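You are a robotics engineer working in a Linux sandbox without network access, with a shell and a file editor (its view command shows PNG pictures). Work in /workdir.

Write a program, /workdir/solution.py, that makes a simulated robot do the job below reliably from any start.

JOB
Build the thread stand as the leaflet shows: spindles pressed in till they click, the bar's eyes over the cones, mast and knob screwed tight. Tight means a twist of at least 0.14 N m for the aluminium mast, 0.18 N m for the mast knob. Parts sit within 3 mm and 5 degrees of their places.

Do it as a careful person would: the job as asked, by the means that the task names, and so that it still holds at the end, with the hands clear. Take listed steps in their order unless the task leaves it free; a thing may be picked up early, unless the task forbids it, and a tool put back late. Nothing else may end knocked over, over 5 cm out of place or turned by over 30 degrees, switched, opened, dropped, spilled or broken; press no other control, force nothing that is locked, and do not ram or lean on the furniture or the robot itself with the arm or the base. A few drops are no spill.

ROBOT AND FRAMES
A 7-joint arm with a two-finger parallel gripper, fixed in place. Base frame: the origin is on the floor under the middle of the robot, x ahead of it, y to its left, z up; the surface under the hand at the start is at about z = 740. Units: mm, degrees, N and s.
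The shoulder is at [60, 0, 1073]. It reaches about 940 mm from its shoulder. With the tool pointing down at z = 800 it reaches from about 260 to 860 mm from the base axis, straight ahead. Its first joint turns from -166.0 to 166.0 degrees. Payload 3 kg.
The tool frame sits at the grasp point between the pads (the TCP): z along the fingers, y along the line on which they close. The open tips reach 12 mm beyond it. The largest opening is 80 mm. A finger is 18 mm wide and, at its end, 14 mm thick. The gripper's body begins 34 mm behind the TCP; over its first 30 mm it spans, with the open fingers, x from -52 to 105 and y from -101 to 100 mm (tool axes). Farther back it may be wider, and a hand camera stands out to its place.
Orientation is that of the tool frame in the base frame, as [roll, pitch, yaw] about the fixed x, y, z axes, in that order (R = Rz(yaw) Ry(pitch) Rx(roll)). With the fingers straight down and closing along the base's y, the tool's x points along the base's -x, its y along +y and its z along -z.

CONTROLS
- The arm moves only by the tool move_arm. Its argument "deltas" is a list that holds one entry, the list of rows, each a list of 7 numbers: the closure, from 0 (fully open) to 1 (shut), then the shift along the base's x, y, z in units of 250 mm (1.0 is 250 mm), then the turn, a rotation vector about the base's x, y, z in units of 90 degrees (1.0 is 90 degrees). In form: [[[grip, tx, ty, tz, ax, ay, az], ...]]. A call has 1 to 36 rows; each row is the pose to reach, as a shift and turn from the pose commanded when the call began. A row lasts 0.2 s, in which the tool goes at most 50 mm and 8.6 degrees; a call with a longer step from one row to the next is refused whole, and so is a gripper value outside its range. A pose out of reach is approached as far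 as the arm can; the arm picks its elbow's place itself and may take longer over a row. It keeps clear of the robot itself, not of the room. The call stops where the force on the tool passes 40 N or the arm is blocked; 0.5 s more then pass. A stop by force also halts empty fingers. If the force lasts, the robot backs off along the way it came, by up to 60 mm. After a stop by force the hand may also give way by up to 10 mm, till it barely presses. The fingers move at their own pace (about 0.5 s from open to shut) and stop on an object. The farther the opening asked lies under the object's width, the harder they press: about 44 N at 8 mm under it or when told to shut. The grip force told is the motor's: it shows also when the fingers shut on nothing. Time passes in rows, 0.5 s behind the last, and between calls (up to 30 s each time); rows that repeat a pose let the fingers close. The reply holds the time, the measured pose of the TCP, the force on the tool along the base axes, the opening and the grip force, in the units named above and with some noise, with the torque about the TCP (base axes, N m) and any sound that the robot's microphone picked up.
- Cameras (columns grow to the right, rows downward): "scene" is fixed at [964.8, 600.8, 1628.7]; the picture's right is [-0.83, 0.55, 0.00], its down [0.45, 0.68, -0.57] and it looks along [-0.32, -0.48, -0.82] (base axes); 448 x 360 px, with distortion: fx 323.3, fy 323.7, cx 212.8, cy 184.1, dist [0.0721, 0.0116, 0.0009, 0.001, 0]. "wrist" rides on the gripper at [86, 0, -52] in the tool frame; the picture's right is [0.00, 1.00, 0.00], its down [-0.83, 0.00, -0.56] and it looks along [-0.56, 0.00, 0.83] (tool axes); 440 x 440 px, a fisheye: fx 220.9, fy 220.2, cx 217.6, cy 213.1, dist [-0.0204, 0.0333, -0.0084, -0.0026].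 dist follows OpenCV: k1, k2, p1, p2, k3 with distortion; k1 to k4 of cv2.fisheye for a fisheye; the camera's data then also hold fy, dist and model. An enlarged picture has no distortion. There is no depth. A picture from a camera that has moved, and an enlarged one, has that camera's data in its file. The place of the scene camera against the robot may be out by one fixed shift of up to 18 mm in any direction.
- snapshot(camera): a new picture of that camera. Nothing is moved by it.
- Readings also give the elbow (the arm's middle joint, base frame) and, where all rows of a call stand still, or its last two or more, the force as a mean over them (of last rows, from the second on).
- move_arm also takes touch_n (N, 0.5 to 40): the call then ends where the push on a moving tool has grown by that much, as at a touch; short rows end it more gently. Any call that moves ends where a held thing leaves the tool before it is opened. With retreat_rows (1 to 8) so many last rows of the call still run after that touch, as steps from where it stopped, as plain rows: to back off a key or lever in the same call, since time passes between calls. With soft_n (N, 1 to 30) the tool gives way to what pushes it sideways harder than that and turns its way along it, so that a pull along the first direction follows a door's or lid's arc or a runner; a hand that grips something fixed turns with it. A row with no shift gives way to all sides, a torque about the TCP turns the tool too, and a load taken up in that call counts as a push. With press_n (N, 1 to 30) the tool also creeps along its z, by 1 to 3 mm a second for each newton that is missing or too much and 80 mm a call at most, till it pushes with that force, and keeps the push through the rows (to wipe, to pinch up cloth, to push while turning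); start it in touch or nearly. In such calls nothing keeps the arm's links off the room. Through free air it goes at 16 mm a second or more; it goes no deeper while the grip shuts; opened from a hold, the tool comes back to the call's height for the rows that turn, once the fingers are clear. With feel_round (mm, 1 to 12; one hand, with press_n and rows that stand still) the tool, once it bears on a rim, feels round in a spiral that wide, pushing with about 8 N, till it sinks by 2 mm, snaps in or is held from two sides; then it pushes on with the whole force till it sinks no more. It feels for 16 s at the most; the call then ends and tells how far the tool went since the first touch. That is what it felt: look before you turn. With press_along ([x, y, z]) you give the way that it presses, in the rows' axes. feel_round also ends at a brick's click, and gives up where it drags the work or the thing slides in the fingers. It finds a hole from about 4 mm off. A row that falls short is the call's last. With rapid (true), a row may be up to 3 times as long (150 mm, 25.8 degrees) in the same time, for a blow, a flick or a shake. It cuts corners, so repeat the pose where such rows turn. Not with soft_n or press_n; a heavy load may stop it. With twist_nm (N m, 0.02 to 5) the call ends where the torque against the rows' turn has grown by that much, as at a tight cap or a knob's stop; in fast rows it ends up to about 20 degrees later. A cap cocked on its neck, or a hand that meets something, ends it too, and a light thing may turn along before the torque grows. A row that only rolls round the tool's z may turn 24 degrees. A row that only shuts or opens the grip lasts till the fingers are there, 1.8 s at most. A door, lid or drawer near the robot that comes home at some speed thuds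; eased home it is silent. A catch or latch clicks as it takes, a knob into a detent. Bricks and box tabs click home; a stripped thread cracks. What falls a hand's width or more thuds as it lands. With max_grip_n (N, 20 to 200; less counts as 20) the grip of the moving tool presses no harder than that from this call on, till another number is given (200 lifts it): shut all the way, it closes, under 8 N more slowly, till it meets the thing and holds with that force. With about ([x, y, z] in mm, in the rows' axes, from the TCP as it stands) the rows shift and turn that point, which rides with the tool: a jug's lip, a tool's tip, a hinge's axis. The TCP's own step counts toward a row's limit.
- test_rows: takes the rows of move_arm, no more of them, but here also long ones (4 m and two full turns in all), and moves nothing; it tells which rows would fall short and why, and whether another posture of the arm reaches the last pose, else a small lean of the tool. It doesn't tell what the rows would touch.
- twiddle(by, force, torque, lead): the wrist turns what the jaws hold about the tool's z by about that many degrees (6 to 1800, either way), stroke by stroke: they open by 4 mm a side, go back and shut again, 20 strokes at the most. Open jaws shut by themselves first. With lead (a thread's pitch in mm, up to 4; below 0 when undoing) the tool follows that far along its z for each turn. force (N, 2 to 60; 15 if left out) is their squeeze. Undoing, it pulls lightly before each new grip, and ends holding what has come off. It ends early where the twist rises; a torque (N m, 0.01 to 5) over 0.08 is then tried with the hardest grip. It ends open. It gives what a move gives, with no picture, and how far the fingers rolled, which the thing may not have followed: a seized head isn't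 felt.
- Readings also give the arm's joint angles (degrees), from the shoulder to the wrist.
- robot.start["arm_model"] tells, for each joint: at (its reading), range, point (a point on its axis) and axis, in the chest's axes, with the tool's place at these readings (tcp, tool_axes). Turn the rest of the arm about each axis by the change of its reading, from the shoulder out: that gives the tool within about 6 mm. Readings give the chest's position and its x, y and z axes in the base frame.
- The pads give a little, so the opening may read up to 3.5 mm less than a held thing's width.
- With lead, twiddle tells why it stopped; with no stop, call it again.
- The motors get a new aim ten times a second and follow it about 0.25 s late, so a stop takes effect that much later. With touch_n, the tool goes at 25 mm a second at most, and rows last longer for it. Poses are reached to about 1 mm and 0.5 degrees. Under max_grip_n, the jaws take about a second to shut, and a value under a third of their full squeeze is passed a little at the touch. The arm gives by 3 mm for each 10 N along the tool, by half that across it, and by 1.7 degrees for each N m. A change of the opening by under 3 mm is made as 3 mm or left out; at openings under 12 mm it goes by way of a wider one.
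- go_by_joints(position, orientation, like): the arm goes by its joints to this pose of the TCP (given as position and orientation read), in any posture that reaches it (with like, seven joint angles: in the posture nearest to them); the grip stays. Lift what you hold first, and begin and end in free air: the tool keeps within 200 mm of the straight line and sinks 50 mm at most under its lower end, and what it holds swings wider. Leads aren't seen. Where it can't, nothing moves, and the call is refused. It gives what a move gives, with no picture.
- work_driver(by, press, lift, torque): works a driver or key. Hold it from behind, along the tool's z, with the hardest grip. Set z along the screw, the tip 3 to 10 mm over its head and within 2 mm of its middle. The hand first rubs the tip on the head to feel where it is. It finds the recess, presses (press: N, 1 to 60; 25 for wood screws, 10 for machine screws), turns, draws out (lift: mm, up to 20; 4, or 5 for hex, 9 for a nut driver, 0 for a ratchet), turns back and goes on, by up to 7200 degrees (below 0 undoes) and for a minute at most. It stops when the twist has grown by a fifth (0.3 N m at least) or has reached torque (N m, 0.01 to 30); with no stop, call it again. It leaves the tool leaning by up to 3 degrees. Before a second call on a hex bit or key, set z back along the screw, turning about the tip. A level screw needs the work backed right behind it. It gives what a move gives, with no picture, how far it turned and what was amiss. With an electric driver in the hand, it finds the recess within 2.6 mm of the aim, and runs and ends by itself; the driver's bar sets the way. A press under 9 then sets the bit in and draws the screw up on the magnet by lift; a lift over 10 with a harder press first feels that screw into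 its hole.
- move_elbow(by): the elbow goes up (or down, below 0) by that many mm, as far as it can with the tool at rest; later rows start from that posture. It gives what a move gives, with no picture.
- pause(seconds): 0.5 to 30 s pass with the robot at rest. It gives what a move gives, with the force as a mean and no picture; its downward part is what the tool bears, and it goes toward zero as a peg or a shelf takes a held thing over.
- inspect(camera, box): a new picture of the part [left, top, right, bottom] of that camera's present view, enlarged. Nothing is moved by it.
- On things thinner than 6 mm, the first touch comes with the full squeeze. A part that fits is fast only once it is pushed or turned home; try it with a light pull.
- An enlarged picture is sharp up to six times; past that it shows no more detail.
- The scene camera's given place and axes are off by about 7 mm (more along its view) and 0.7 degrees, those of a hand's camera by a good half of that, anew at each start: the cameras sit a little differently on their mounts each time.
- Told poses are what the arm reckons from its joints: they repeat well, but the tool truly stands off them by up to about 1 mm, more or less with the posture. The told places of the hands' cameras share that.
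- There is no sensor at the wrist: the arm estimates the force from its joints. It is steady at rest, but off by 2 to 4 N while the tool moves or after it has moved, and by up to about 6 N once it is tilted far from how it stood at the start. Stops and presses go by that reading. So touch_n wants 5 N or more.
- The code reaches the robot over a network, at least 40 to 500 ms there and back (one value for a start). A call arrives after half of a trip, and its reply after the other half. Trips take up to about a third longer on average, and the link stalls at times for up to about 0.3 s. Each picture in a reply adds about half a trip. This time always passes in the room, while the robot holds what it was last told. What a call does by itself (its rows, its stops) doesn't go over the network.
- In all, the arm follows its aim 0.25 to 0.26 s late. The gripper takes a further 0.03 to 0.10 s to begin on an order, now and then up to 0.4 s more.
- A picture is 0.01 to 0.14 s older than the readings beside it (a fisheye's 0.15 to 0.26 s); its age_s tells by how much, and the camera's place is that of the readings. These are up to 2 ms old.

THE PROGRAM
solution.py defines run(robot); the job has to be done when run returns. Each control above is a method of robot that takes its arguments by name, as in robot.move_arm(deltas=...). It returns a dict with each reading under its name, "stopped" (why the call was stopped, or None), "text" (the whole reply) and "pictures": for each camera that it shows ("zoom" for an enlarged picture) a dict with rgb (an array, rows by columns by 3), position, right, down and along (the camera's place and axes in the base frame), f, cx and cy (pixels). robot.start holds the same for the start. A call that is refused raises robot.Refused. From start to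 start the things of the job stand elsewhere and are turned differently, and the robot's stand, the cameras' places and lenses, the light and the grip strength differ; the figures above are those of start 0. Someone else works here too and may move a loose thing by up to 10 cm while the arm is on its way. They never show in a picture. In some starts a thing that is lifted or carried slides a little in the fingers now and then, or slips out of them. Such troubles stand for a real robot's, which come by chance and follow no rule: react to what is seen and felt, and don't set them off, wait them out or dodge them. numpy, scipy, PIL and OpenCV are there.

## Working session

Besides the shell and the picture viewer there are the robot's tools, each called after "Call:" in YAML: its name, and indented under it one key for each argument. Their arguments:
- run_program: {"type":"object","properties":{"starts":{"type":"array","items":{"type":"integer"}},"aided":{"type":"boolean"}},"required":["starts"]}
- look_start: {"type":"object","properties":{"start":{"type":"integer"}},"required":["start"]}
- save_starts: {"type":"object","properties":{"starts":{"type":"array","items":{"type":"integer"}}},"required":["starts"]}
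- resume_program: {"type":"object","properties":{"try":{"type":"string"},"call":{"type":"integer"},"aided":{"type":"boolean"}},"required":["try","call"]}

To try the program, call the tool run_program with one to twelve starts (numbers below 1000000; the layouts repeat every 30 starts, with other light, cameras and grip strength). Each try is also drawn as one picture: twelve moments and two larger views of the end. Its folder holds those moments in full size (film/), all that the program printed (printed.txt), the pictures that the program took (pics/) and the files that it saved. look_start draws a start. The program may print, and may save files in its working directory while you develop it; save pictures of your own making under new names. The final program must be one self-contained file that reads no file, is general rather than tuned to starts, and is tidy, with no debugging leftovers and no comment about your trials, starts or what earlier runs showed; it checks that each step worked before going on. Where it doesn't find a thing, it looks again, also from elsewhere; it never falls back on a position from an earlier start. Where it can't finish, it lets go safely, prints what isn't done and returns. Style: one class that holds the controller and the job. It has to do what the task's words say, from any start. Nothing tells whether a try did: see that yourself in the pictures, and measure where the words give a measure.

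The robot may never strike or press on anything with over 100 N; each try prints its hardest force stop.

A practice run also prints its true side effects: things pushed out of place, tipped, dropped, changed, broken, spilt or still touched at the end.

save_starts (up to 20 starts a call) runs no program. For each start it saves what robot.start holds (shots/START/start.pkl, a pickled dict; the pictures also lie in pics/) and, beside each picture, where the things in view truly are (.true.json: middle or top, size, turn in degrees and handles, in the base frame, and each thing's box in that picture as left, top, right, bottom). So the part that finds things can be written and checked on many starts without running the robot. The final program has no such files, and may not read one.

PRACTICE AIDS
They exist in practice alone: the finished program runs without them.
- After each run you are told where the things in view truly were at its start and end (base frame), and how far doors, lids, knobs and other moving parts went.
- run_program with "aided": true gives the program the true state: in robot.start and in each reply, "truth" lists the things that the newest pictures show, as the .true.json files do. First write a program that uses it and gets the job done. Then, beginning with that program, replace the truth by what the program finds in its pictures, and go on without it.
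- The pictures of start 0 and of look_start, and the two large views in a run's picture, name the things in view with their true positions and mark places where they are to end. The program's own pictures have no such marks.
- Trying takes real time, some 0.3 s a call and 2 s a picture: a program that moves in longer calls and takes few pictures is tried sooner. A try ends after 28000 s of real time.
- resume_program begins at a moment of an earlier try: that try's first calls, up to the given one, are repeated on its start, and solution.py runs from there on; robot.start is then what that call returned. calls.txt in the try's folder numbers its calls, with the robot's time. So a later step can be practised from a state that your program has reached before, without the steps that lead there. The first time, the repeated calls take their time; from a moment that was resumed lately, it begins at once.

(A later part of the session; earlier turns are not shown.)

```bash
cd /workdir; cat src/a_head.py src/b_motion.py
```

```text
"""Builds the thread stand in the leaflet's order: spindles, mast, holders, cones, bar, knob.

Lengths are in mm, angles in degrees, poses are 4 x 4 matrices in the base frame. A thing's own
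frame has its origin in the middle of its underside and z pointing to its top.
"""
import functools
import itertools
from collections import namedtuple

import cv2
import numpy as np
from scipy.sparse.csgraph import dijkstra
from scipy.spatial.transform import Rotation

UP = np.array([0.0, 0.0, 1.0])
TABLE = 740.0
BOARD = 8.0

# The foot: its x runs from the red marks to the blue ones.
SOCKET_X, SOCKET_TOP = 58.0, 30.0
# Where parts are kept on their board, the rack. The other board is the tray.
ON_RACK = {'first spindle': (-70, 45, 8), 'second spindle': (-10, 45, 8), 'mast': (62, 45, 8), 'bar': (-25, -45, 16)}
# The rack's empty mast socket holds the knob on its rim, high enough for turning it over.
CRADLE = (62, 45, 26)

# Bodies for the collision checks: rounds are (x, y, z0, z1, r0, r1), boxes (x0, x1, y0, y1, z0, z1).
ROUNDS = {
    'spindle': [(0, 0, 0, 105, 6, 6)],
    'mast': [(0, 0, 0, 20, 9, 9), (0, 0, 20, 148, 6, 6), (0, 0, 148, 174, 12, 12), (0, 0, 174, 192, 3, 3)],
    'holder': [(0, 0, 0, 3, 28, 28), (0, 0, 3, 32, 17.3, 15)],
    'cone': [(0, 0, 0, 6, 21, 21), (0, 0, 6, 99, 27, 18.7), (0, 0, 99, 105, 11.5, 11.5)],
    'knob': [(0, 0, 0, 16, 15, 15)],
    'foot': [(-58, 0, 16, 30, 13, 13), (58, 0, 16, 30, 13, 13), (0, 0, 16, 22, 12, 12), (0, 0, 22, 35, 4, 4)],
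    'rack': [(-70, 45, 8, 23, 13, 13), (-10, 45, 8, 23, 13, 13), (62, 45, 8, 28, 15.5, 15.5)],
}
BOXES = {
    'foot': [(-100, 100, -47.5, 47.5, 0, 16)],
    'bar': [(-70, 70, -10, 10, 0, 8)],
    'tray': [(-100, 100, -85, 85, 0, 8)],
    'rack': [(-100, 100, -85, 85, 0, 8), (-68, -60, -63, -27, 8, 16), (10, 18, -63, -27, 8, 16)],
}
# The leaflet is a wedge: its printed face rises from y = 0 and leans back along +y.
LEAFLET_HALF, LEAFLET_LEAN, LEAFLET_TOP, LEAFLET_DEPTH = 210.0, 153.0, 265.0, 193.0

# The hand in the tool frame, and one finger from its pad's face outward.
HAND_BOXES = [(-20, 20, -101, 101, -55, -34), (-23, 23, -101, 101, -80, -55), (-26, 26, -101, 103, -112, -80),
              (-13, 13, 44, 103, -128, -112), (-38, 38, -88, -20, -148, -111), (-52, -30, -17, 17, -84, -47),
              (76, 108, -12, 12, -84, -51), (26, 52, -5, 5, -100, -80), (52, 78, -5, 5, -89, -69)]
HAND_ROUNDS = [(0, 0, -160, -111, 45, 45), (0, 0, -111, -94, 32, 32)]
FINGER_BOXES = [(-9, 9, 0, 14, -7, 12), (-10, 10, 8, 21, -17, -7), (-11, 11, 11, 27, -34, -17)]
# About how far the hand moves for a degree of each joint.
JOINT_LEVERS = np.array([16.0, 16, 10, 10, 5, 5, 5])
CAMERA_AT = np.array([86.0, 0.0, -52.0])
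CAMERA_ALONG = np.array([-0.5629, 0.0, 0.8265])

# Colours as ranges of log(red / green), log(blue / green) and log(brightness / the picture's median).
COLOURS = {
    'red': (0.45, 9, -0.5, 0.4, -9, 9), 'blue': (-9, 0.1, 0.3, 9, -9, 9), 'yellow': (-0.1, 0.33, -9, -0.55, -9, 9),
    'orange': (0.37, 1.1, -9, -0.55, -9, 9), 'wood': (-0.02, 0.45, -1.0, -0.08, -0.6, 9),
    'white': (-0.06, 0.17, -0.2, 0.12, -0.05, 9), 'iron': (-0.03, 0.4, -0.3, 0.25, -9, 0.1),
    'metal': (-0.2, 0.3, -0.5, 0.2, -9, 9), 'mat': (-0.4, -0.02, -0.35, 0.1, -9, 9),
}
# What shows of a turned part: rings (z, r), flanks (z0, r0, z1, r1) and belts of colour (z, r, colour).
TURNED = {
    'spindle': ([(105, 5), (104, 6), (1, 6)], [(2, 6, 103, 6)], [(z, 6, 'wood') for z in (25, 50, 75, 100)]),
    'mast': ([(191.3, 2), (174, 12), (151, 12), (18, 9), (0, 9)],
             [(1, 9, 17, 9), (22, 6, 146, 6), (151, 12, 173, 12), (176, 3, 189, 3)],
             [(60, 6, 'metal'), (120, 6, 'metal'), (160, 12, 'metal')]),
    'holder': ([(31.1, 6.5), (32, 13.5), (3, 28), (0.5, 28), (0, 6.5)], [(4, 17.3, 30, 15)],
               [(32, 11, 'white'), (3, 23, 'white'), (0, 20, 'white'), (18, 16, 'white')]),
    'cone': ([(105, 11.5), (105, 10), (98.5, 17.5), (96, 18.7), (7.7, 26.9), (0, 20.8)],
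             [(9, 26.9, 95, 18.8), (100, 11.8, 105, 11.5)],
             [(15, 26.4, None), (40, 24, None), (65, 22, None), (90, 19.6, None)]),
    'knob': ([(16, 12.1), (12, 14.7), (0, 14.7), (0, 3)], [(1, 14.9, 11, 14.9)],
             [(16, 8, 'orange'), (6, 15, 'orange'), (0, 10, 'orange')]),
}
# How a thing may rest, as (tilt of its z, height of its middle), and the slack of its pose about that.
RESTS = {
    'spindle': [(0, 52.5), (90, 6)], 'mast': [(0, 96), (89, 11)], 'holder': [(0, 16), (115, 19), (180, 16)],
    'cone': [(0, 52.5), (95, 22.5), (180, 52.5)], 'knob': [(0, 8), (90, 15), (180, 8)], 'bar': [(0, 4), (90, 10)],
    'foot': [(0, 17.5)], 'tray': [(0, 4)], 'leaflet': [(0, LEAFLET_TOP / 2)],
}
# Let go at these leans, the squat parts rock to the nearest of their rests.
RIGHTING = {'holder': [(40, 30.5)], 'knob': [(40, 16), (100, 16)]}
FOUND, SEEN_IN_HAND = 0.27, 0.12
FLAT_SLACK = np.array([5.0, 5, 0, 0, 0, 3])
FREE_SLACK = np.array([4.0, 4, 4, 8, 8, 8])
HELD_SLACK = np.array([0.15, 0.4, 0.5, 0.1, 0.4, 0.1])
FLANK_WEIGHT = np.array([1, 0.15])
SLIDES = np.arange(-7.5, 26, 0.75)
SWINGS = 7 * np.sinh(np.arange(-70, 71) * 0.04)

# The steps in the leaflet's order, each with the place of its part on the foot.
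SEATS = {
    'first spindle': (-SOCKET_X, 0, 16), 'second spindle': (SOCKET_X, 0, 16), 'mast': (0, 0, 22),
    'first holder': (-SOCKET_X, 0, 30), 'second holder': (SOCKET_X, 0, 30),
    'red cone': (-SOCKET_X, 0, 33), 'blue cone': (SOCKET_X, 0, 33), 'bar': (0, 0, 197), 'knob': (0, 0, 205),
}
# How a part is handled: the points (x, z) to take it at; then, as heights over its seat, where it enters,
# where it is surely in and where the hand stops; last, the play of the fit.
Handling = namedtuple('Handling', 'points entry inside low play')
HANDLING = {
    'spindle': Handling([(0, 85), (0, 78), (0, 55), (8, 64), (10.5, 64), (10.5, 80), (10.5, 96)], 14, 7, 1.3, 1.8),
    'mast': Handling([(0, 168), (0, 160), (3.5, 112), (5.5, 112), (4.5, 130), (4.5, 90)], 13, 8.5, 5, 1.4),
    'holder': Handling([(0, 28), (0, 32), (0, 22), (0, 12)], 91, 75, 37, 1.8),
    'cone': Handling([(0, 86), (0, 77), (0, 62), (0, 46), (0, 30), (0, 17)], 88, 15, 0, 3.5),
    'bar': Handling([(0, 13.5), (0, 15), (24, 13.5), (-24, 13.5), (48, 14), (-48, 14), (68, 15.5), (-68, 15.5)], 17, 9, 0, 1.1),
    'knob': Handling([(0, 15), (0, 17.5), (0, 10), (0, 1), (0, -2), (3, 15), (3, -2)], 9, 7.9, 6.5, 1.1),
}
# A part's pose in the tool frame when it was gripped, and the way down in that frame.
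Pick = namedtuple('Pick', 'in_hand down')
GRIP_TILTS = (0, 6, 12, 24, 36, 48, 60, 75, 90, 115, 135, 155)
BAR_ROLLS = (0, 8, -8, 15, -15)
# The twist that counts as tight (N m), the thread's pitch and its length.
Thread = namedtuple('Thread', 'tight pitch length')
THREADS = {'mast': Thread(0.14, 1.25, 5.0), 'knob': Thread(0.18, 1.0, 6.0)}
FIRM_TWIST, MOST_TWIST = 0.31, 0.5
# For its last turns the knob is taken as if it stood this high, or the fingertips would sweep the loose bar round.
TIPS_OFF_BAR = 3.5
HOVER = 25.0
# How far from the shoulder a seat is served with room to spare.
EASY_REACH = 785.0


def unit(v):
    v = np.asarray(v, float)
    return v / (np.linalg.norm(v, axis=-1, keepdims=True) + 1e-12)


def turn(vector):
    """Rotation matrices for rotation vectors in degrees."""
    vector = np.asarray(vector, float)
    return Rotation.from_rotvec(vector.reshape(-1, 3), degrees=True).as_matrix().reshape(vector.shape + (3,))


def turn_vector(matrix):
    return Rotation.from_matrix(matrix.reshape(-1, 3, 3)).as_rotvec(degrees=True).reshape(matrix.shape[:-1])


def pose(place=(0, 0, 0), axes=np.eye(3)):
    place, axes = np.asarray(place, float), np.asarray(axes, float)
    out = np.zeros(np.broadcast_shapes(place.shape[:-1], axes.shape[:-2]) + (4, 4))
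    out[..., :3, :3], out[..., :3, 3], out[..., 3, 3] = axes, place, 1.0
    return out


def shifted(poses, by):
    return pose(poses[..., :3, 3] + by, poses[..., :3, :3])


def on_table(where):
    return shifted(where, (TABLE - where[2, 3]) * UP)


def apply(poses, points):
    return np.asarray(points, float) @ np.swapaxes(poses[..., :3, :3], -1, -2) + poses[..., None, :3, 3]


def yawed(yaw):
    return turn(np.multiply.outer(yaw, UP))


def tool_axes(yaw, tilt=0.0):
    """The tool pointing down with its x at this yaw, then tilted so that the camera's side rises."""
    return yawed(yaw) @ turn(np.multiply.outer(tilt, [0.0, -1.0, 0.0])) @ np.diag([1.0, -1.0, -1.0])


def swing(start, end):
    """The shortest rotation vector that takes one direction to another."""
    across = np.cross(start, end)
    angle = np.degrees(np.arctan2(np.linalg.norm(across, axis=-1), np.sum(start * end, axis=-1)))
    return unit(across) * angle[..., None]


def angle_between(a, b):
    return np.degrees(np.arccos(np.clip(np.sum(unit(a) * unit(b), axis=-1), -1, 1)))


def between(a, b, part):
    """Poses that lie these parts of the way from a to b."""
    part = np.asarray(part, float)[..., None]
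    return pose(a[:3, 3] + part * (b - a)[:3, 3], turn(part * turn_vector(b[:3, :3] @ a[:3, :3].T)) @ a[:3, :3])


def near(a, b, distance, angle):
    return (np.linalg.norm(a[:3, 3] - b[:3, 3]) < distance
            and np.linalg.norm(turn_vector(a[:3, :3] @ b[:3, :3].T)) < angle)


def skin(boxes=(), rounds=(), gap=8.0):
    """Points on the surface of these bodies."""
    def spread(a, b):
        return np.linspace(a, b, max(2, int(np.ceil(abs(b - a) / gap)) + 1))
    points = []
    for box in boxes:
        grid = np.array(list(itertools.product(*(spread(*box[i:i + 2]) for i in (0, 2, 4)))))
        points.append(grid[(np.isclose(grid, box[0::2]) | np.isclose(grid, box[1::2])).any(axis=1)])
    for x, y, z0, z1, r0, r1 in rounds:
        around = np.linspace(0, 2 * np.pi, max(8, int(2 * np.pi * r0 / gap)), endpoint=False)
        for z in spread(z0, z1):
            r = np.interp(z, (z0, z1), (r0, r1))
            points.append(np.c_[x + r * np.cos(around), y + r * np.sin(around), np.full(len(around), z)])
    return np.vstack(points)


def grouped(points, splits=6):
    """The points halved again and again into groups of near ones."""
    groups = np.resize(points, (1, -(-len(points) // 2 ** splits) * 2 ** splits, 3))
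    for _ in range(splits):
        widest = np.ptp(groups, axis=1).argmax(axis=1)
        order = np.argsort(groups[np.arange(len(groups)), :, widest], axis=1)
        groups = np.take_along_axis(groups, order[..., None], axis=1).reshape(2 * len(groups), -1, 3)
    return groups


def distance_to(kind, points):
    """Signed distance from points in a thing's own frame to its body."""
    def outside(*gaps):
        return np.sqrt(sum(np.maximum(g, 0) ** 2 for g in gaps)) + np.minimum(np.maximum.reduce(gaps), 0)
    x, y, z = np.moveaxis(points, -1, 0)
    if kind == 'leaflet':
        face = (z * LEAFLET_LEAN - y * LEAFLET_TOP) / np.hypot(LEAFLET_LEAN, LEAFLET_TOP)
        return outside(np.abs(x) - LEAFLET_HALF, np.maximum.reduce([face, z - LEAFLET_TOP, y - LEAFLET_DEPTH])) - 4
    gaps = [outside(np.maximum(x0 - x, x - x1), np.maximum(y0 - y, y - y1), np.maximum(z0 - z, z - z1))
            for x0, x1, y0, y1, z0, z1 in BOXES.get(kind, ())]
    gaps += [outside(np.hypot(x - cx, y - cy) - np.interp(z, (z0, z1), (r0, r1)), np.maximum(z0 - z, z - z1))
             for cx, cy, z0, z1, r0, r1 in ROUNDS.get(kind, ())]
    return np.minimum.reduce(gaps)


def ring(x, y, z, radius, count=16):
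    around = np.linspace(0, 2 * np.pi, count, endpoint=False)
    cos, sin, zero = np.cos(around), np.sin(around), np.zeros(count)
    return np.c_[x + radius * cos, y + radius * sin, z + zero, -sin, cos, zero]


def stroke(start, end, gap=6.0):
    """Points and directions along a straight edge."""
    way = np.subtract(end, start)
    count = max(2, int(np.linalg.norm(way) / gap))
    return np.c_[start + np.outer((np.arange(count) + 0.5) / count, way), np.tile(unit(way), (count, 1))]


def oblong(x, y, z, half_x, half_y, gap=6.0, corner=0.0):
    edges = [stroke((x - half_x + corner, y + s * half_y, z), (x + half_x - corner, y + s * half_y, z), gap) for s in (-1, 1)]
    edges += [stroke((x + s * half_x, y - half_y + corner, z), (x + s * half_x, y + half_y - corner, z), gap) for s in (-1, 1)]
    return np.vstack(edges)


def flat_look(kind):
    """The edges (points and directions) and the colour spots of a thing that is not turned."""
    def spots(xs, ys, z, colour):
        return [((x, y, z), colour) for x in xs for y in ys]
    if kind == 'foot':
        edges = [oblong(x, y, 16, 14, 4, 3.0) for x in (-SOCKET_X, SOCKET_X) for y in (-36, 36)]
        edges += [oblong(0, 0, 13, 100, 47.5, 9.0, 27)]
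        edges += [ring(x, 0, SOCKET_TOP, r, 12) for x in (-SOCKET_X, SOCKET_X) for r in (13, 6.5)]
        colours = spots((-66, -50), (-36, 36), 16, 'red') + spots((50, 66), (-36, 36), 16, 'blue')
        colours += spots((-85, -28, 28, 85), (-18, 18), 16, 'iron')
    elif kind == 'bar':
        holes = [(0, 3.5)] + [(x, r) for x in (-SOCKET_X, SOCKET_X) for r in (4, 6)]
        edges = [oblong(0, 0, z, 70, 10, 4.0) for z in (0, 8)] + [ring(x, 0, z, r, 12) for z in (0, 8) for x, r in holes]
        colours = [spot for ys, z in (((-4, 4), 0), ((-4, 4), 8), ((-10, 10), 4))
                   for spot in spots((-45, -30, -15, 15, 30, 45), ys, z, 'yellow')]
    elif kind == 'leaflet':
        corners = [[(x, 0, 1), (x, LEAFLET_LEAN, LEAFLET_TOP)] for x in (-LEAFLET_HALF, LEAFLET_HALF)]
        edges = [stroke(*side, 10.0) for side in corners] + [stroke(*side, 10.0) for side in zip(*corners)]
        colours = [spot for part in (0.03, 0.25, 0.5, 0.75, 0.97) for spot in
                   spots((-200, -140, -60, 60, 140, 200), [part * LEAFLET_LEAN], part * LEAFLET_TOP, 'white')]
    else:
        edges = [oblong(0, 0, BOARD, 100, 85, 9.0)]
        colours = spots((-90, -35, 30, 90), (-76, -10, 20, 76), BOARD, 'wood')
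    return np.vstack(edges), colours


def turned_look(kind, eye):
    """The same for a turned part, seen from an eye in the plane of its x and z."""
    rings, flanks, belts = TURNED[kind]
    edges = [ring(0, 0, z, r, int(12 + r)) for z, r in rings]
    for z0, r0, z1, r1 in flanks:
        cos = np.clip((r0 + (r1 - r0) / (z1 - z0) * (eye[2] - z0)) / eye[0], -1, 1)
        for sin in np.sqrt(1 - cos ** 2) * np.array([-1, 1]):
            edge = stroke((r0 * cos, r0 * sin, z0), (r1 * cos, r1 * sin, z1), 4.0)
            edges.append(edge * (1, 1, 1, *[sin != 0] * 3))
    return np.vstack(edges), [(point[:3], colour) for z, r, colour in belts for point in ring(0, 0, z, r, 7)]


def bearing_of(vector):
    return np.degrees(np.arctan2(vector[..., 1], vector[..., 0]))


def kind_of(name):
    return name.split()[-1]


class Setback(Exception):
    """A step did not work as planned; it may be tried again."""


class ThreadStandBuilder:

    def __init__(self, robot):
        self.robot = robot
        self.reading = robot.start
        self.aim = self.tool
        self.heard = ''
        model = robot.start['arm_model']
< truncated lines 308-378 >
... return pose(shift, axes) @ self.tool_zero, points, directions

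    def converge(self, joints, goals, rounds, elbow_up=False):
        """Takes the least joint motion toward the goals, as the arm does. Gives joints and their room."""
        for _ in range(rounds + 1):
            tools, points, directions = self.forward(joints)
            miss = np.c_[(goals[:, :3, 3] - tools[:, :3, 3]) / 1000,
                         np.radians(turn_vector(goals[:, :3, :3] @ np.swapaxes(tools[:, :3, :3], 1, 2)))]
            slopes = np.concatenate([np.cross(directions, tools[:, None, :3, 3] - points) / 1000, directions], axis=2)
            if elbow_up:
                slopes[:, 2] = 0
            normal = np.swapaxes(slopes, 1, 2) @ slopes + 1e-4 * np.eye(6)
            step = np.degrees(slopes @ np.linalg.solve(normal, miss[..., None]))[..., 0]
            joints = joints + step / np.maximum(1, np.abs(step).max(axis=1, keepdims=True) / 30)
        if elbow_up:
            joints[:, 6] = (joints[:, 6] - self.joint_range[6].mean() + 180) % 360 + self.joint_range[6].mean() - 180
        return joints, np.where(np.abs(miss).max(axis=1) < 0.002, self.joint_room(joints), -90)

    def joint_room(self, joints):
        """The degrees left to a joint's limit, to a stretched elbow or to a folded wrist."""
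        room = np.minimum(joints - self.joint_range[:, 0], self.joint_range[:, 1] - joints).min(axis=1)
        return np.minimum.reduce([room, joints[:, 3] - 28, 145 - joints[:, 5]])

    def postures(self, goals):
        """Elbow-up joint angles for tool poses, with the degrees left to the nearest limit."""
        wrists = goals[:, :3, 3] - 200 * goals[:, :3, 2] - self.joint_points[0]
        bearing = bearing_of(wrists)
        seeds = np.tile([0.0, 20, 0, 100, 0, 60, 0], (len(goals), 1))
        seeds[:, 0], seeds[:, 6] = bearing, bearing + 180 - self.split(goals)[1]
        return self.converge(self.converge(seeds, goals, 10, elbow_up=True)[0], goals, 3)

    @staticmethod
    def split(poses):
        """A tool's orientation as the swing of its z from straight down, and the yaw before that swing."""
        lean = swing(-UP, poses[..., :3, 2])
        level = np.swapaxes(turn(lean), -1, -2) @ poses[..., :3, :3]
        return lean, bearing_of(level[..., 0])

    # ------------------------------------------------------------------ clearance

    def around(self):
        """The things that are not in the hand."""
        return {name: where for name, where in self.things.items() if name != self.held}

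    def clearance(self, tools, joints=None, opening=None, load=None, things=None, cap=30.0):
        """For each tool pose, the gap from hand, load (points in the tool frame) and arm to all around."""
        finger = self.finger_skin + (0, (self.opening if opening is None else opening) / 2, 0)
        own = np.vstack([self.hand_skin, finger, finger * (1, -1, 1)] + ([] if load is None else [load]))
        groups = grouped(own)
        middles = groups.mean(axis=1)
        centres, radii = apply(tools, middles), np.linalg.norm(groups - middles[:, None], axis=2).max(axis=1)
        gaps = np.minimum(cap, (tools[:, 2, :3] @ own.T).min(axis=1) + tools[:, 2, 3] - self.floor)
        if joints is not None:
            balls, sizes = self.arm_balls(joints)
            gaps = np.minimum(gaps, (balls[..., 2] - sizes).min(axis=1) - self.floor)
            centres, radii = np.concatenate([centres, balls], axis=1), np.r_[radii, sizes]
        for name, where in (self.around() if things is None else things).items():
            kind, back = kind_of(name), np.linalg.inv(where)
            low, high = self.bounds(kind)
            local = apply(back, centres)
            outside = np.maximum.reduce(np.moveaxis(np.maximum(low - local, local - high), -1, 0))
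            rows, columns = np.nonzero(outside < radii + gaps[:, None])
            if not len(rows):
                continue
            apart, hand = distance_to(kind, local[rows, columns]) - radii[columns], columns < len(groups)
            hand &= apart < gaps[rows]
            apart[hand] = distance_to(kind, apply(back @ tools[rows[hand]], groups[columns[hand]])).min(axis=1)
            np.minimum.at(gaps, rows, apart)
        return gaps

    @staticmethod
    @functools.cache
    def bounds(kind):
        if kind == 'leaflet':
            return np.array([-LEAFLET_HALF, 0, 0]) - 8, np.array([LEAFLET_HALF, LEAFLET_DEPTH, LEAFLET_TOP]) + 8
        boxes = list(BOXES.get(kind, ())) + [(x - r, x + r, y - r, y + r, z0, z1)
                                             for x, y, z0, z1, r, _ in ROUNDS.get(kind, ())]
        return np.min(boxes, axis=0)[0::2], np.max(boxes, axis=0)[1::2]

    def arm_balls(self, joints):
        """Balls that enclose the arm from the shoulder to the flange."""
        tools, points, directions = self.forward(joints)
        elbow, wrist, along, side = points[:, 3], points[:, 5], directions[:, 4], directions[:, 5]
        housing = [tools[:, :3, 3] - back * tools[:, :3, 2] for back in (180, 207, 235)]
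        balls = [(centre, 50) for centre in housing]
        balls += [(elbow + aside * directions[:, 3], 78) for aside in (-58, 0, 58)]
        balls += [(points[:, 1] + out * directions[:, 2], 80) for out in (150, 210, 270)]
        balls += [((housing[1] + wrist) / 2, 56)]
        balls += [(wrist - back * along + aside * side, size) for back, aside, size in
                  ((0, 0, 58), (0, 70, 58), (60, 82, 46), (115, 80, 46), (170, 55, 54), (215, 15, 60), (260, 0, 60),
                   (305, 0, 60))]
        return np.stack([centre for centre, _ in balls], axis=1), np.array([size for _, size in balls], float)

    @staticmethod
    def skin_of(name):
        return skin(BOXES.get(kind_of(name), ()), ROUNDS.get(kind_of(name), ()))

    def width_in(self, name, in_hand, margin=0.0):
        """How wide a part is between the pads, or within a margin about them."""
        x, y, z = apply(in_hand, skin(BOXES.get(kind_of(name), ()), ROUNDS.get(kind_of(name), ()), gap=3.0)).T
        return 2 * np.abs(y[(np.abs(x) < 9 + margin) & (np.abs(z - 3) < 9 + margin)]).max(initial=0)

    def opening_for(self, name, in_hand):
        """The opening with which the fingers pass a part. Those at the mast's shaft must pass its head too."""
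        return min(80.0, self.width_in(name, in_hand, 60.0 if name == 'mast' else 2.0) + 13)

    def load_points(self):
        """The held thing's surface in the tool frame."""
        return apply(self.in_hand, self.skin_of(self.held)) if self.held else None

    # ------------------------------------------------------------------ moving

    def line(self, start, end, spin=0, step=40.0, turn_step=7.5):
        """Poses from start (left out) to end; spin adds whole turns of yaw to the shorter way round."""
        (lean0, yaw0), (lean1, yaw1) = self.split(start), self.split(end)
        yaw = (yaw1 - yaw0 + 180) % 360 - 180 + 360 * spin
        shift = end[:3, 3] - start[:3, 3]
        count = max(np.linalg.norm(shift) / step, (abs(yaw) + np.linalg.norm(lean1 - lean0)) / turn_step, 1)
        part = np.linspace(0, 1, int(np.ceil(count)) + 1)[1:]
        return pose(start[:3, 3] + part[:, None] * shift,
                    turn(lean0 + part[:, None] * (lean1 - lean0)) @ tool_axes(yaw0 + part * yaw))

    def run_rows(self, poses, **options):
        """Drives the tool through these poses, easing into the last. Gives the reason if it was stopped.

        Rows count from the pose last commanded, which is kept in self.aim and checked against the readings.
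        """
        if not options:
            before = poses[-2] if len(poses) > 1 else self.aim
            poses = np.concatenate([poses[:-1], between(before, poses[-1], [0.6, 0.85, 0.95, 0.985, 1.0])])
        poses = np.concatenate([poses, poses[-1:]])
        for chunk in np.array_split(poses, 1 + len(poses) // 20):
            rows = np.c_[np.full(len(chunk), self.closure), (chunk - self.aim)[:, :3, 3] / 250,
                         turn_vector(chunk[:, :3, :3] @ self.aim[:3, :3].T) / 90]
            stopped = self.call('move_arm', deltas=[rows.tolist()], **options)['stopped']
            if stopped:
                return stopped
            self.aim = chunk[-1]
        if np.linalg.norm(self.reading['force']) < 4.5:
            self.aim = between(self.aim, self.tool, 0.25 if near(self.aim, self.tool, 1.8, 0.8) else 0.9)
        return None

    def slide(self, goal, step=15.0, **options):
        """A straight move that may end at a touch. Gives the reason if it was stopped."""
        return self.run_rows(self.line(self.aim, goal, step=step, turn_step=5.0), **options)

    def set_opening(self, width, **options):
        self.closure = float(np.clip(1 - width / 80, 0, 1))
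        return self.call('move_arm', deltas=[[[self.closure] + [0.0] * 6] * 2], **options)

    def routes(self, start, goal):
        """Corner poses of plain ways from start to goal, the low and short ones first, and the leg on which to turn."""
        low = min(start[2, 3], goal[2, 3])
        yield [start, goal], 0
        for height in (low + 30, low + 70, low + 120, low + 180, 1080, 1160, 1240):
            above = [shifted(end, UP * max(0, height - end[2, 3])) for end in (start, goal)]
            yield [start, *above, goal], 1
            for push in (70, 140) if 'leaflet' in self.things else ():
                outer = [shifted(end, -push * self.things['leaflet'][:3, 1]) for end in above]
                yield [start, above[0], *outer, above[1], goal], 2
            for pull in (70, 160):
                yield [start, *(shifted(end, -pull * unit(end[:3, 3] * (1, 1, 0))) for end in above), goal], 1

    def plain_ways(self, goal, goal_joints):
        """Rows along each of the routes, turning the way round that the last joint allows."""
        change = goal_joints - self.joints
        shortest = (self.split(goal)[1] - self.split(self.aim)[1] + 180) % 360 - 180
        spin = int(np.round((change[0] + change[2] - change[6] - shortest) / 360))
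        for corners, turning_leg in self.routes(self.aim, goal):
            yield np.concatenate([self.line(a, b, spin * (i == turning_leg), 30.0 if self.held else 45.0)
                                  for i, (a, b) in enumerate(zip(corners, corners[1:]))
                                  if i == turning_leg or not np.allclose(a, b, atol=0.01)])

    def winding_ways(self, goal, goal_joints, clear):
        """Rows along the shortest ways through a net of random postures, whose links are checked as they are needed."""
        random, count = np.random.default_rng(), 600
        spread = np.exp(random.uniform(np.log(15), np.log(200), (count, 1)))
        stops = between(self.aim, goal, np.clip(random.uniform(-0.6, 1.6, count), 0, 1))
        shifts, leans = spread * random.normal(size=(2, count, 3))
        shifts[:, 2] = np.abs(shifts[:, 2])
        stops = pose(stops[:, :3, 3] + shifts, turn(leans * (0.06, 0.06, 0.5)) @ stops[:, :3, :3])
        nodes, room = self.postures(stops)
        nodes = np.vstack([self.converge(self.bent_joints[None], self.aim[None], 3)[0], goal_joints,
                           nodes[room > 10][clear(stops[room > 10], nodes[room > 10], 3.0)]])
        lengths = np.abs(nodes[:, None] - nodes) @ JOINT_LEVERS
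        costs, legs = lengths ** 1.2 + 60, {}
        for _ in range(400):
            distances, onward = dijkstra(costs, indices=1, return_predecessors=True)
            if np.isinf(distances[0]):
                return
            links = [(0, onward[0])]
            while links[-1][1] != 1:
                links.append((links[-1][1], onward[links[-1][1]]))
            for a, b in links:
                if (a, b) not in legs:
                    joints = np.linspace(nodes[a], nodes[b], 2 + int(lengths[a, b] / 35))[1:]
                    legs[a, b] = self.forward(joints)[0]
                    if not clear(legs[a, b], joints, 1.0).all():
                        break
            else:
                yield np.concatenate([legs[link] for link in links])
                a, b = links[random.integers(len(links))]
            costs[a, b] = costs[b, a] = np.inf

    def find_way(self, goal, winding=False):
        """Rows to the goal that keep clear of all things and of the joints' limits, or None."""
        ends, load = np.array([self.aim, goal]), self.load_points()
        (goal_joints,), (goal_room,) = self.postures(goal[None])
        if goal_room < 0:
            return None
        end_gaps = self.clearance(ends, np.array([self.joints, goal_joints]), load=load)
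        least_room = min(3, self.joint_room(self.joints[None])[0] - 1)

        def clear(poses, joints, extra):
            away = np.linalg.norm(poses[:, None, :3, 3] - ends[:, :3, 3], axis=2)
            wanted = (end_gaps - 1.5 + slope * away + np.minimum(extra, away / 10)).min(axis=1, initial=most + extra)
            return self.clearance(poses, joints, load=load) >= wanted

        def passable(rows):
            fine = np.concatenate([self.line(a, b, step=12.0, turn_step=4.0) for a, b in zip([self.aim, *rows], rows)])
            if not clear(fine, None, 0.0).all():
                return False
            joints = [self.bent_joints[None]]
            for row in rows:
                after, room = self.converge(joints[-1], row[None], 3)
                if room[0] < least_room:
                    return False
                joints.append(after)
            return clear(rows, np.vstack(joints[1:]), -3.0).all()
        for most, slope in ((20, 0.05), (8, 0)):
            ways = self.winding_ways(goal, goal_joints, clear) if winding else self.plain_ways(goal, goal_joints)
            for rows in filter(passable, itertools.islice(ways, 40)):
                return rows
        return None

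    def lift_elbow(self, swivel=8.0):
        """Brings the elbow back to the top if it has swung aside by more than this. The tool stays where it is."""
        if abs(self.joints[2]) > 20:
            self.call('move_elbow', by=150)
        wanted = self.postures(self.aim[None])[0][0]
        halfway = self.forward((self.joints + wanted)[None] / 2)[0][0]
        if abs(self.joints[2]) > swivel and near(halfway, self.aim, 10, 4) and np.abs(wanted - self.joints).max() < 60:
            self.aim = self.tool
            self.call('go_by_joints', position=self.reading['position'], orientation=self.reading['orientation'],
                      like=wanted.tolist())

    def travel(self, goal):
        """Takes the tool to a pose in free air."""
        for swivel, winding in ((30, False), (8, True), (0, True)):
            self.lift_elbow(swivel)
            rows = self.find_way(goal, winding)
            if rows is not None:
                return self.follow(rows)
        raise Setback('no clear way')

    def follow(self, rows):
        stopped = self.run_rows(rows)
        if stopped:
            raise Setback(f'stopped on the way: {stopped}')
```

```bash
cd /workdir; cat src/f_plan.py
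```

```text
    # ------------------------------------------------------------------ choosing grips

    def seat(self, name):
        return self.things['foot'] @ pose(SEATS[name])

    def world_at(self, name):
        """The things as they will stand when a part's turn has come."""
        earlier = itertools.takewhile(lambda other: other != name, SEATS)
        return {**self.things, **{other: self.seat(other) for other in earlier}}

    def best_tool(self, name, where, in_hand, rise, things):
        """The best tool pose for holding a part at a pose, to be reached straight down from `rise` mm higher.

        Gives its merit and the pose, or None.
        """
        yaws = np.arange(0, 360, 5.0 if kind_of(name) in TURNED else 180.0)
        tools = where @ pose(axes=yawed(yaws)) @ np.linalg.inv(in_hand)
        tools = tools[tools[:, 2, 2] < 0.05]
        opening, merit = self.opening_for(name, in_hand), np.zeros(len(tools))
        if name in things:
            things = {**things, name: where}
        for height in (0, 6, *np.linspace(0, rise, 2 + int(rise / 30))[1:]):
            if not len(tools):
                return None
            raised = shifted(tools, UP * height)
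            joints, room = self.postures(raised) if height in (0, rise) else (None, np.full(len(tools), 20))
            gap = self.clearance(raised, joints, opening, things=things, cap=10.0)
            merit = merit + (gap + np.minimum(room, 20) / 4) * (1 if height in (0, 6) else 1 / (1 + int(rise / 30)))
            if height == 0:
                merit -= np.abs(joints[:, 6] - self.joints[6]) / 120
            good = (gap > (1.2 if height == 0 else 2.5)) & (room > 5)
            tools, merit = tools[good], merit[good]
        return (merit.max(), tools[merit.argmax()]) if len(tools) else None

    @staticmethod
    def holds(name):
        """The ways to have a part in the hand, the straight ones first, as (merit, its pose in the tool frame).

        From the side, the mast is only taken square by its shaft, which the pads' groove then keeps in line.
        """
        points, rolls = HANDLING[kind_of(name)].points, BAR_ROLLS if name == 'bar' else (0,)
        for roll, tilt, (rank, (x, z)), side in itertools.product(rolls, GRIP_TILTS, enumerate(points), (1.0, -1.0)):
            suits = {'bar': tilt < (70 if abs(x) > 40 else 40), 'mast': tilt == 90 if x else tilt < 40}
            if suits.get(name, tilt > 40 or not x) and (tilt or side > 0):
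                tool = pose((0, 0, 4), turn([float(roll), 0, 0])) @ pose((-side * x, 0, z - 4), tool_axes(0.0, side * tilt))
                yield -2 * rank - tilt / 6 - 6 * (tilt > 0) - abs(roll), np.linalg.inv(tool)

    def grips(self, name, where, things, holds=None):
        """The ways to pick a part up, as (merit, tool pose, the part in the hand). A spindle's ends are alike."""
        ways = [where]
        if kind_of(name) == 'spindle' and abs(where[2, 2]) < 0.7:
            ways.append(where @ pose(2 * self.middle(name), turn([180.0, 0, 0])))
        for (merit, in_hand), way in itertools.product(self.holds(name) if holds is None else holds, ways):
            if abs(angle_between(in_hand[:3, 2], -UP) - angle_between(way[:3, 2], UP)) < 70:
                best = self.best_tool(name, way, in_hand, 2 * HOVER, things)
                if best:
                    yield best[0] + merit, best[1], in_hand

    def seat_tool(self, name, in_hand, things):
        """The best tool pose for taking a part down to its seat, with its merit."""
        handling = HANDLING[kind_of(name)]
        rise = handling.entry - handling.low + HOVER
        return self.best_tool(name, shifted(self.seat(name), UP * handling.low), in_hand, rise, things)

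    def direct_grip(self, name, where, things):
        """The best grip that serves both to pick a part up and to seat it, or None."""
        options = []
        for merit, tool, in_hand in self.grips(name, where, things):
            at_seat = self.seat_tool(name, in_hand, things)
            if at_seat:
                options.append((merit + at_seat[0], tool, in_hand))
                if len(options) >= 8 or options[-1][0] > 72:
                    break
        return max(options, key=lambda option: option[0], default=None)

    @staticmethod
    def room_at(places, things):
        """The distance from places to the nearest of these (name, pose) things, up to 130 mm."""
        gaps = [distance_to(kind_of(name), apply(np.linalg.inv(where), places)) for name, where in things]
        return np.min(gaps, axis=0, initial=130.0)

    def free_poses(self, name):
        """Poses at which a part could be put down, clear of all else: upright and near ones first."""
        kind, things = kind_of(name), self.world_at(name)
        grid = np.array(list(itertools.product(np.arange(-800, 800, 25.0), repeat=2)))
        places = np.c_[grid, np.full(len(grid), TABLE)][np.abs(np.hypot(*grid.T) - 630) < 150]
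        places = places[self.colour_share(self.overviews, places, list(COLOURS).index('mat'), 35.0) > 0.8]
        if 'tray' in things:
            places = np.vstack([places, apply(things['tray'], [(x, y, BOARD) for x in (-50, 0, 50) for y in (-35, 0, 35)])])
        others = [item for item in (*things.items(), *self.things.items()) if item[0] not in (name, 'tray')]
        room = self.room_at(places + 10 * UP, others)
        merit = room - 0.15 * np.linalg.norm(places - self.centre(name), axis=1)
        chosen = []
        for i in np.argsort(-merit):
            if len(chosen) < 8 and room[i] > 65 and all(np.linalg.norm(places[i] - other) > 60 for other in chosen):
                chosen.append(places[i])
        rests = RESTS[kind][kind in ('spindle', 'mast'):1 + (kind in TURNED)] + RIGHTING.get(kind, [])
        for tilt, height in sorted(rests):
            cradles = apply(things['rack'], [CRADLE]) if kind == 'knob' and tilt == 90 and 'rack' in things else ()
            for place in (*cradles, *chosen):
                for yaw in (0,) if kind in TURNED and tilt == 0 else (180, 135, 225, 90, 270, 45, 315, 0):
                    axes = yawed(bearing_of(place) + yaw) @ turn([0.0, tilt, 0])
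                    yield pose(place + height * UP - axes @ self.middle(name), axes)

    def settled(self, name, where):
        """The pose that a part comes to when it is let go on a level surface."""
        if kind_of(name) not in RIGHTING or not 20 < angle_between(where[:3, 2], UP) < 50:
            return where
        radius, ahead = self.bounds(kind_of(name))[1][0], unit(where[:3, 2] * (1, 1, 0))
        rim = where[:3, 3] + radius * unit(np.cross(np.cross(UP, ahead), where[:3, 2]))
        return pose(rim - radius * ahead)

    def parkings(self, name, in_hands):
        """Where a part may come to rest, each with the first of these grips that gets it there and the tool's pose."""
        for where in self.free_poses(name):
            bests = ((index, self.best_tool(name, where, in_hand, 2 * HOVER, self.around()))
                     for index, in_hand in enumerate(in_hands))
            yield from itertools.islice(((self.settled(name, where), index, best[1]) for index, best in bests if best), 1)

    def best_grips(self, name, where):
        """The best way to pick a part up for each of its tilts in the hand."""
        grips = sorted(self.grips(name, where, self.things), key=lambda grip: -grip[0])
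        tilts = [tuple(np.round(in_hand[:3, 2], 2)) for _, _, in_hand in grips]
        return [grip for index, grip in enumerate(grips) if tilts[:index].count(tilts[index]) < 2]

    def parking(self, name, in_hands):
        """Where to put a part so that it can be seated from there, or else after one more move.

        Gives the index of the grip and the tool's pose, or None.
        """
        things = self.world_at(name)
        seating = [hold for hold in self.holds(name) if self.seat_tool(name, hold[1], things)]
        reached = []
        for where, *parking in self.parkings(name, in_hands):
            if any(self.grips(name, where, things, seating)):
                return parking
            reached.append((where, parking))
        for where, parking in reached[:4]:
            onward = self.parkings(name, [in_hand for _, _, in_hand in self.best_grips(name, where)])
            if any(any(self.grips(name, then, things, seating)) for then, _, _ in onward):
                return parking
        return reached[0][1] if reached and self.held else None

    def spare_room(self, tools, things, heights, opening=0.0):
        """For the hand at each of these poses and so much higher: the room to spare, below 0 where it lacks."""
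        spare = np.full(len(tools), 99.0)
        for height in heights:
            good = spare > 0
            if good.any():
                raised = shifted(tools[good], height * UP)
                joints, room = self.postures(raised)
                gap = self.clearance(raised, joints, opening, things=things) - (5 if height > 10 else 2)
                spare[good] = np.minimum(spare[good], np.minimum(gap, room - 5))
        return spare

    def touches(self, name, way):
        """Tool poses from which the shut fingers move a part that way, and whether they drag it.

        They stand behind it to push it. A low part can also be dragged by pressing on its top; a round one that lies,
        only along itself.
        """
        centre, body, axis = self.centre(name), apply(self.things[name], self.skin_of(name)), self.long_axis(name)
        axes = tool_axes(*np.array(list(itertools.product(np.arange(0, 360, 15.0), (0.0, 12, 24, -24, 45, 60)))).T)
        tips = pose(9 * np.sign(np.round(axes[:, 2, :1], 2)) * axes[:, :, 0] - 12 * axes[:, :, 2], axes)
        lane = body[np.abs((body - centre) @ np.cross(UP, way)) < 12]
        height = body[:, 2].min() + (0.7 if name == 'bar' else 0.3) * np.ptp(body[:, 2])
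        ahead = (apply(tips, skin([(-9, 9, -14, 14, 0, 12)], gap=30.0)) @ way).max(axis=1)
        back = ((lane - centre) @ way).min() - 6 - ahead
        yield shifted(tips, np.r_[centre[:2], height] + np.outer(back, way)), False
        rolls = kind_of(name) in TURNED and abs(self.things[name][2, 2]) < 0.7
        if np.ptp(body[:, 2]) < 35 and not (rolls and abs(way @ unit(axis)) < 0.97):
            for spot in centre + np.outer((0, 0.35, -0.35) if np.hypot(*axis[:2]) > 60 else (0,), axis):
                top = body[np.linalg.norm((body - spot)[:, :2], axis=1) < 18, 2].max()
                yield shifted(tips, np.r_[spot[:2], top]), True

    def long_axis(self, name):
        """The vector along a part's length."""
        column = 0 if name == 'bar' else 2
        return self.things[name][:3, column] * np.ptp(self.bounds(kind_of(name)), axis=0)[column]

    def has_way(self, name, shift):
        """Whether a thing can slide by this shift without running into another."""
        body = apply(self.things[name], self.skin_of(name))
        others = [item for item in self.things.items() if item[0] != name]
        parts = np.linspace(0, 1, 2 + int(np.linalg.norm(shift) / 10))
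        gaps = [self.room_at(body + part * shift, others).min() for part in parts]
        return min(gaps) > min(gaps[0], 0) - 2

    def shifts(self, name):
        """Level shifts that a part has room for, first those that take it farthest into the open for their length."""
        body = apply(self.things[name], self.skin_of(name))
        others = [item for item in self.things.items() if item[0] != name]
        on_edge = name == 'bar' and abs(self.things[name][2, 2]) < 0.7
        ways = ring(0, 0, 0, 1, 24)[:, :3] @ yawed(bearing_of(self.long_axis(name))).T

        def merit(shift):
            awkward = max(abs(np.hypot(*(self.centre(name) + shift)[:2]) - 620) - 120, 0)
            across = on_edge * abs(unit(shift) @ self.things[name][:3, 2])
            return self.room_at(body[::5] + shift + 30 * UP, others).mean() - awkward - np.linalg.norm(shift) / 5 + 300 * across
        lengths = (15, 40) if on_edge else (40, 80, 140, 220)
        ranked = sorted(np.vstack([length * ways for length in lengths]), key=merit, reverse=True)
        return (shift for shift in ranked if self.has_way(name, shift))

    def stroke_for(self, name, shift):
        """A stroke of the shut fingers that shifts a part, as (first tool pose, last tool pose, drags), or None."""
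        others = {other: where for other, where in self.things.items() if other != name}
        for tools, drags in self.touches(name, unit(shift)):
            if drags or np.linalg.norm(shift) < 100:
                run = shift + (0 if drags else 6) * unit(shift)
                spare = self.spare_room(tools, self.things, (5 * drags, 15, 2 * HOVER))
                for part in np.linspace(1, 0, 2 + int(np.linalg.norm(shift) / 30)):
                    good = spare > 0
                    heights = (0, 15, 2 * HOVER) if part == 1 else (0,)
                    spare[good] = np.minimum(spare[good], self.spare_room(shifted(tools[good], part * run), others, heights))
                if spare.max() > 0:
                    return tools[spare.argmax()], shifted(tools[spare.argmax()], run), drags
        return None
```

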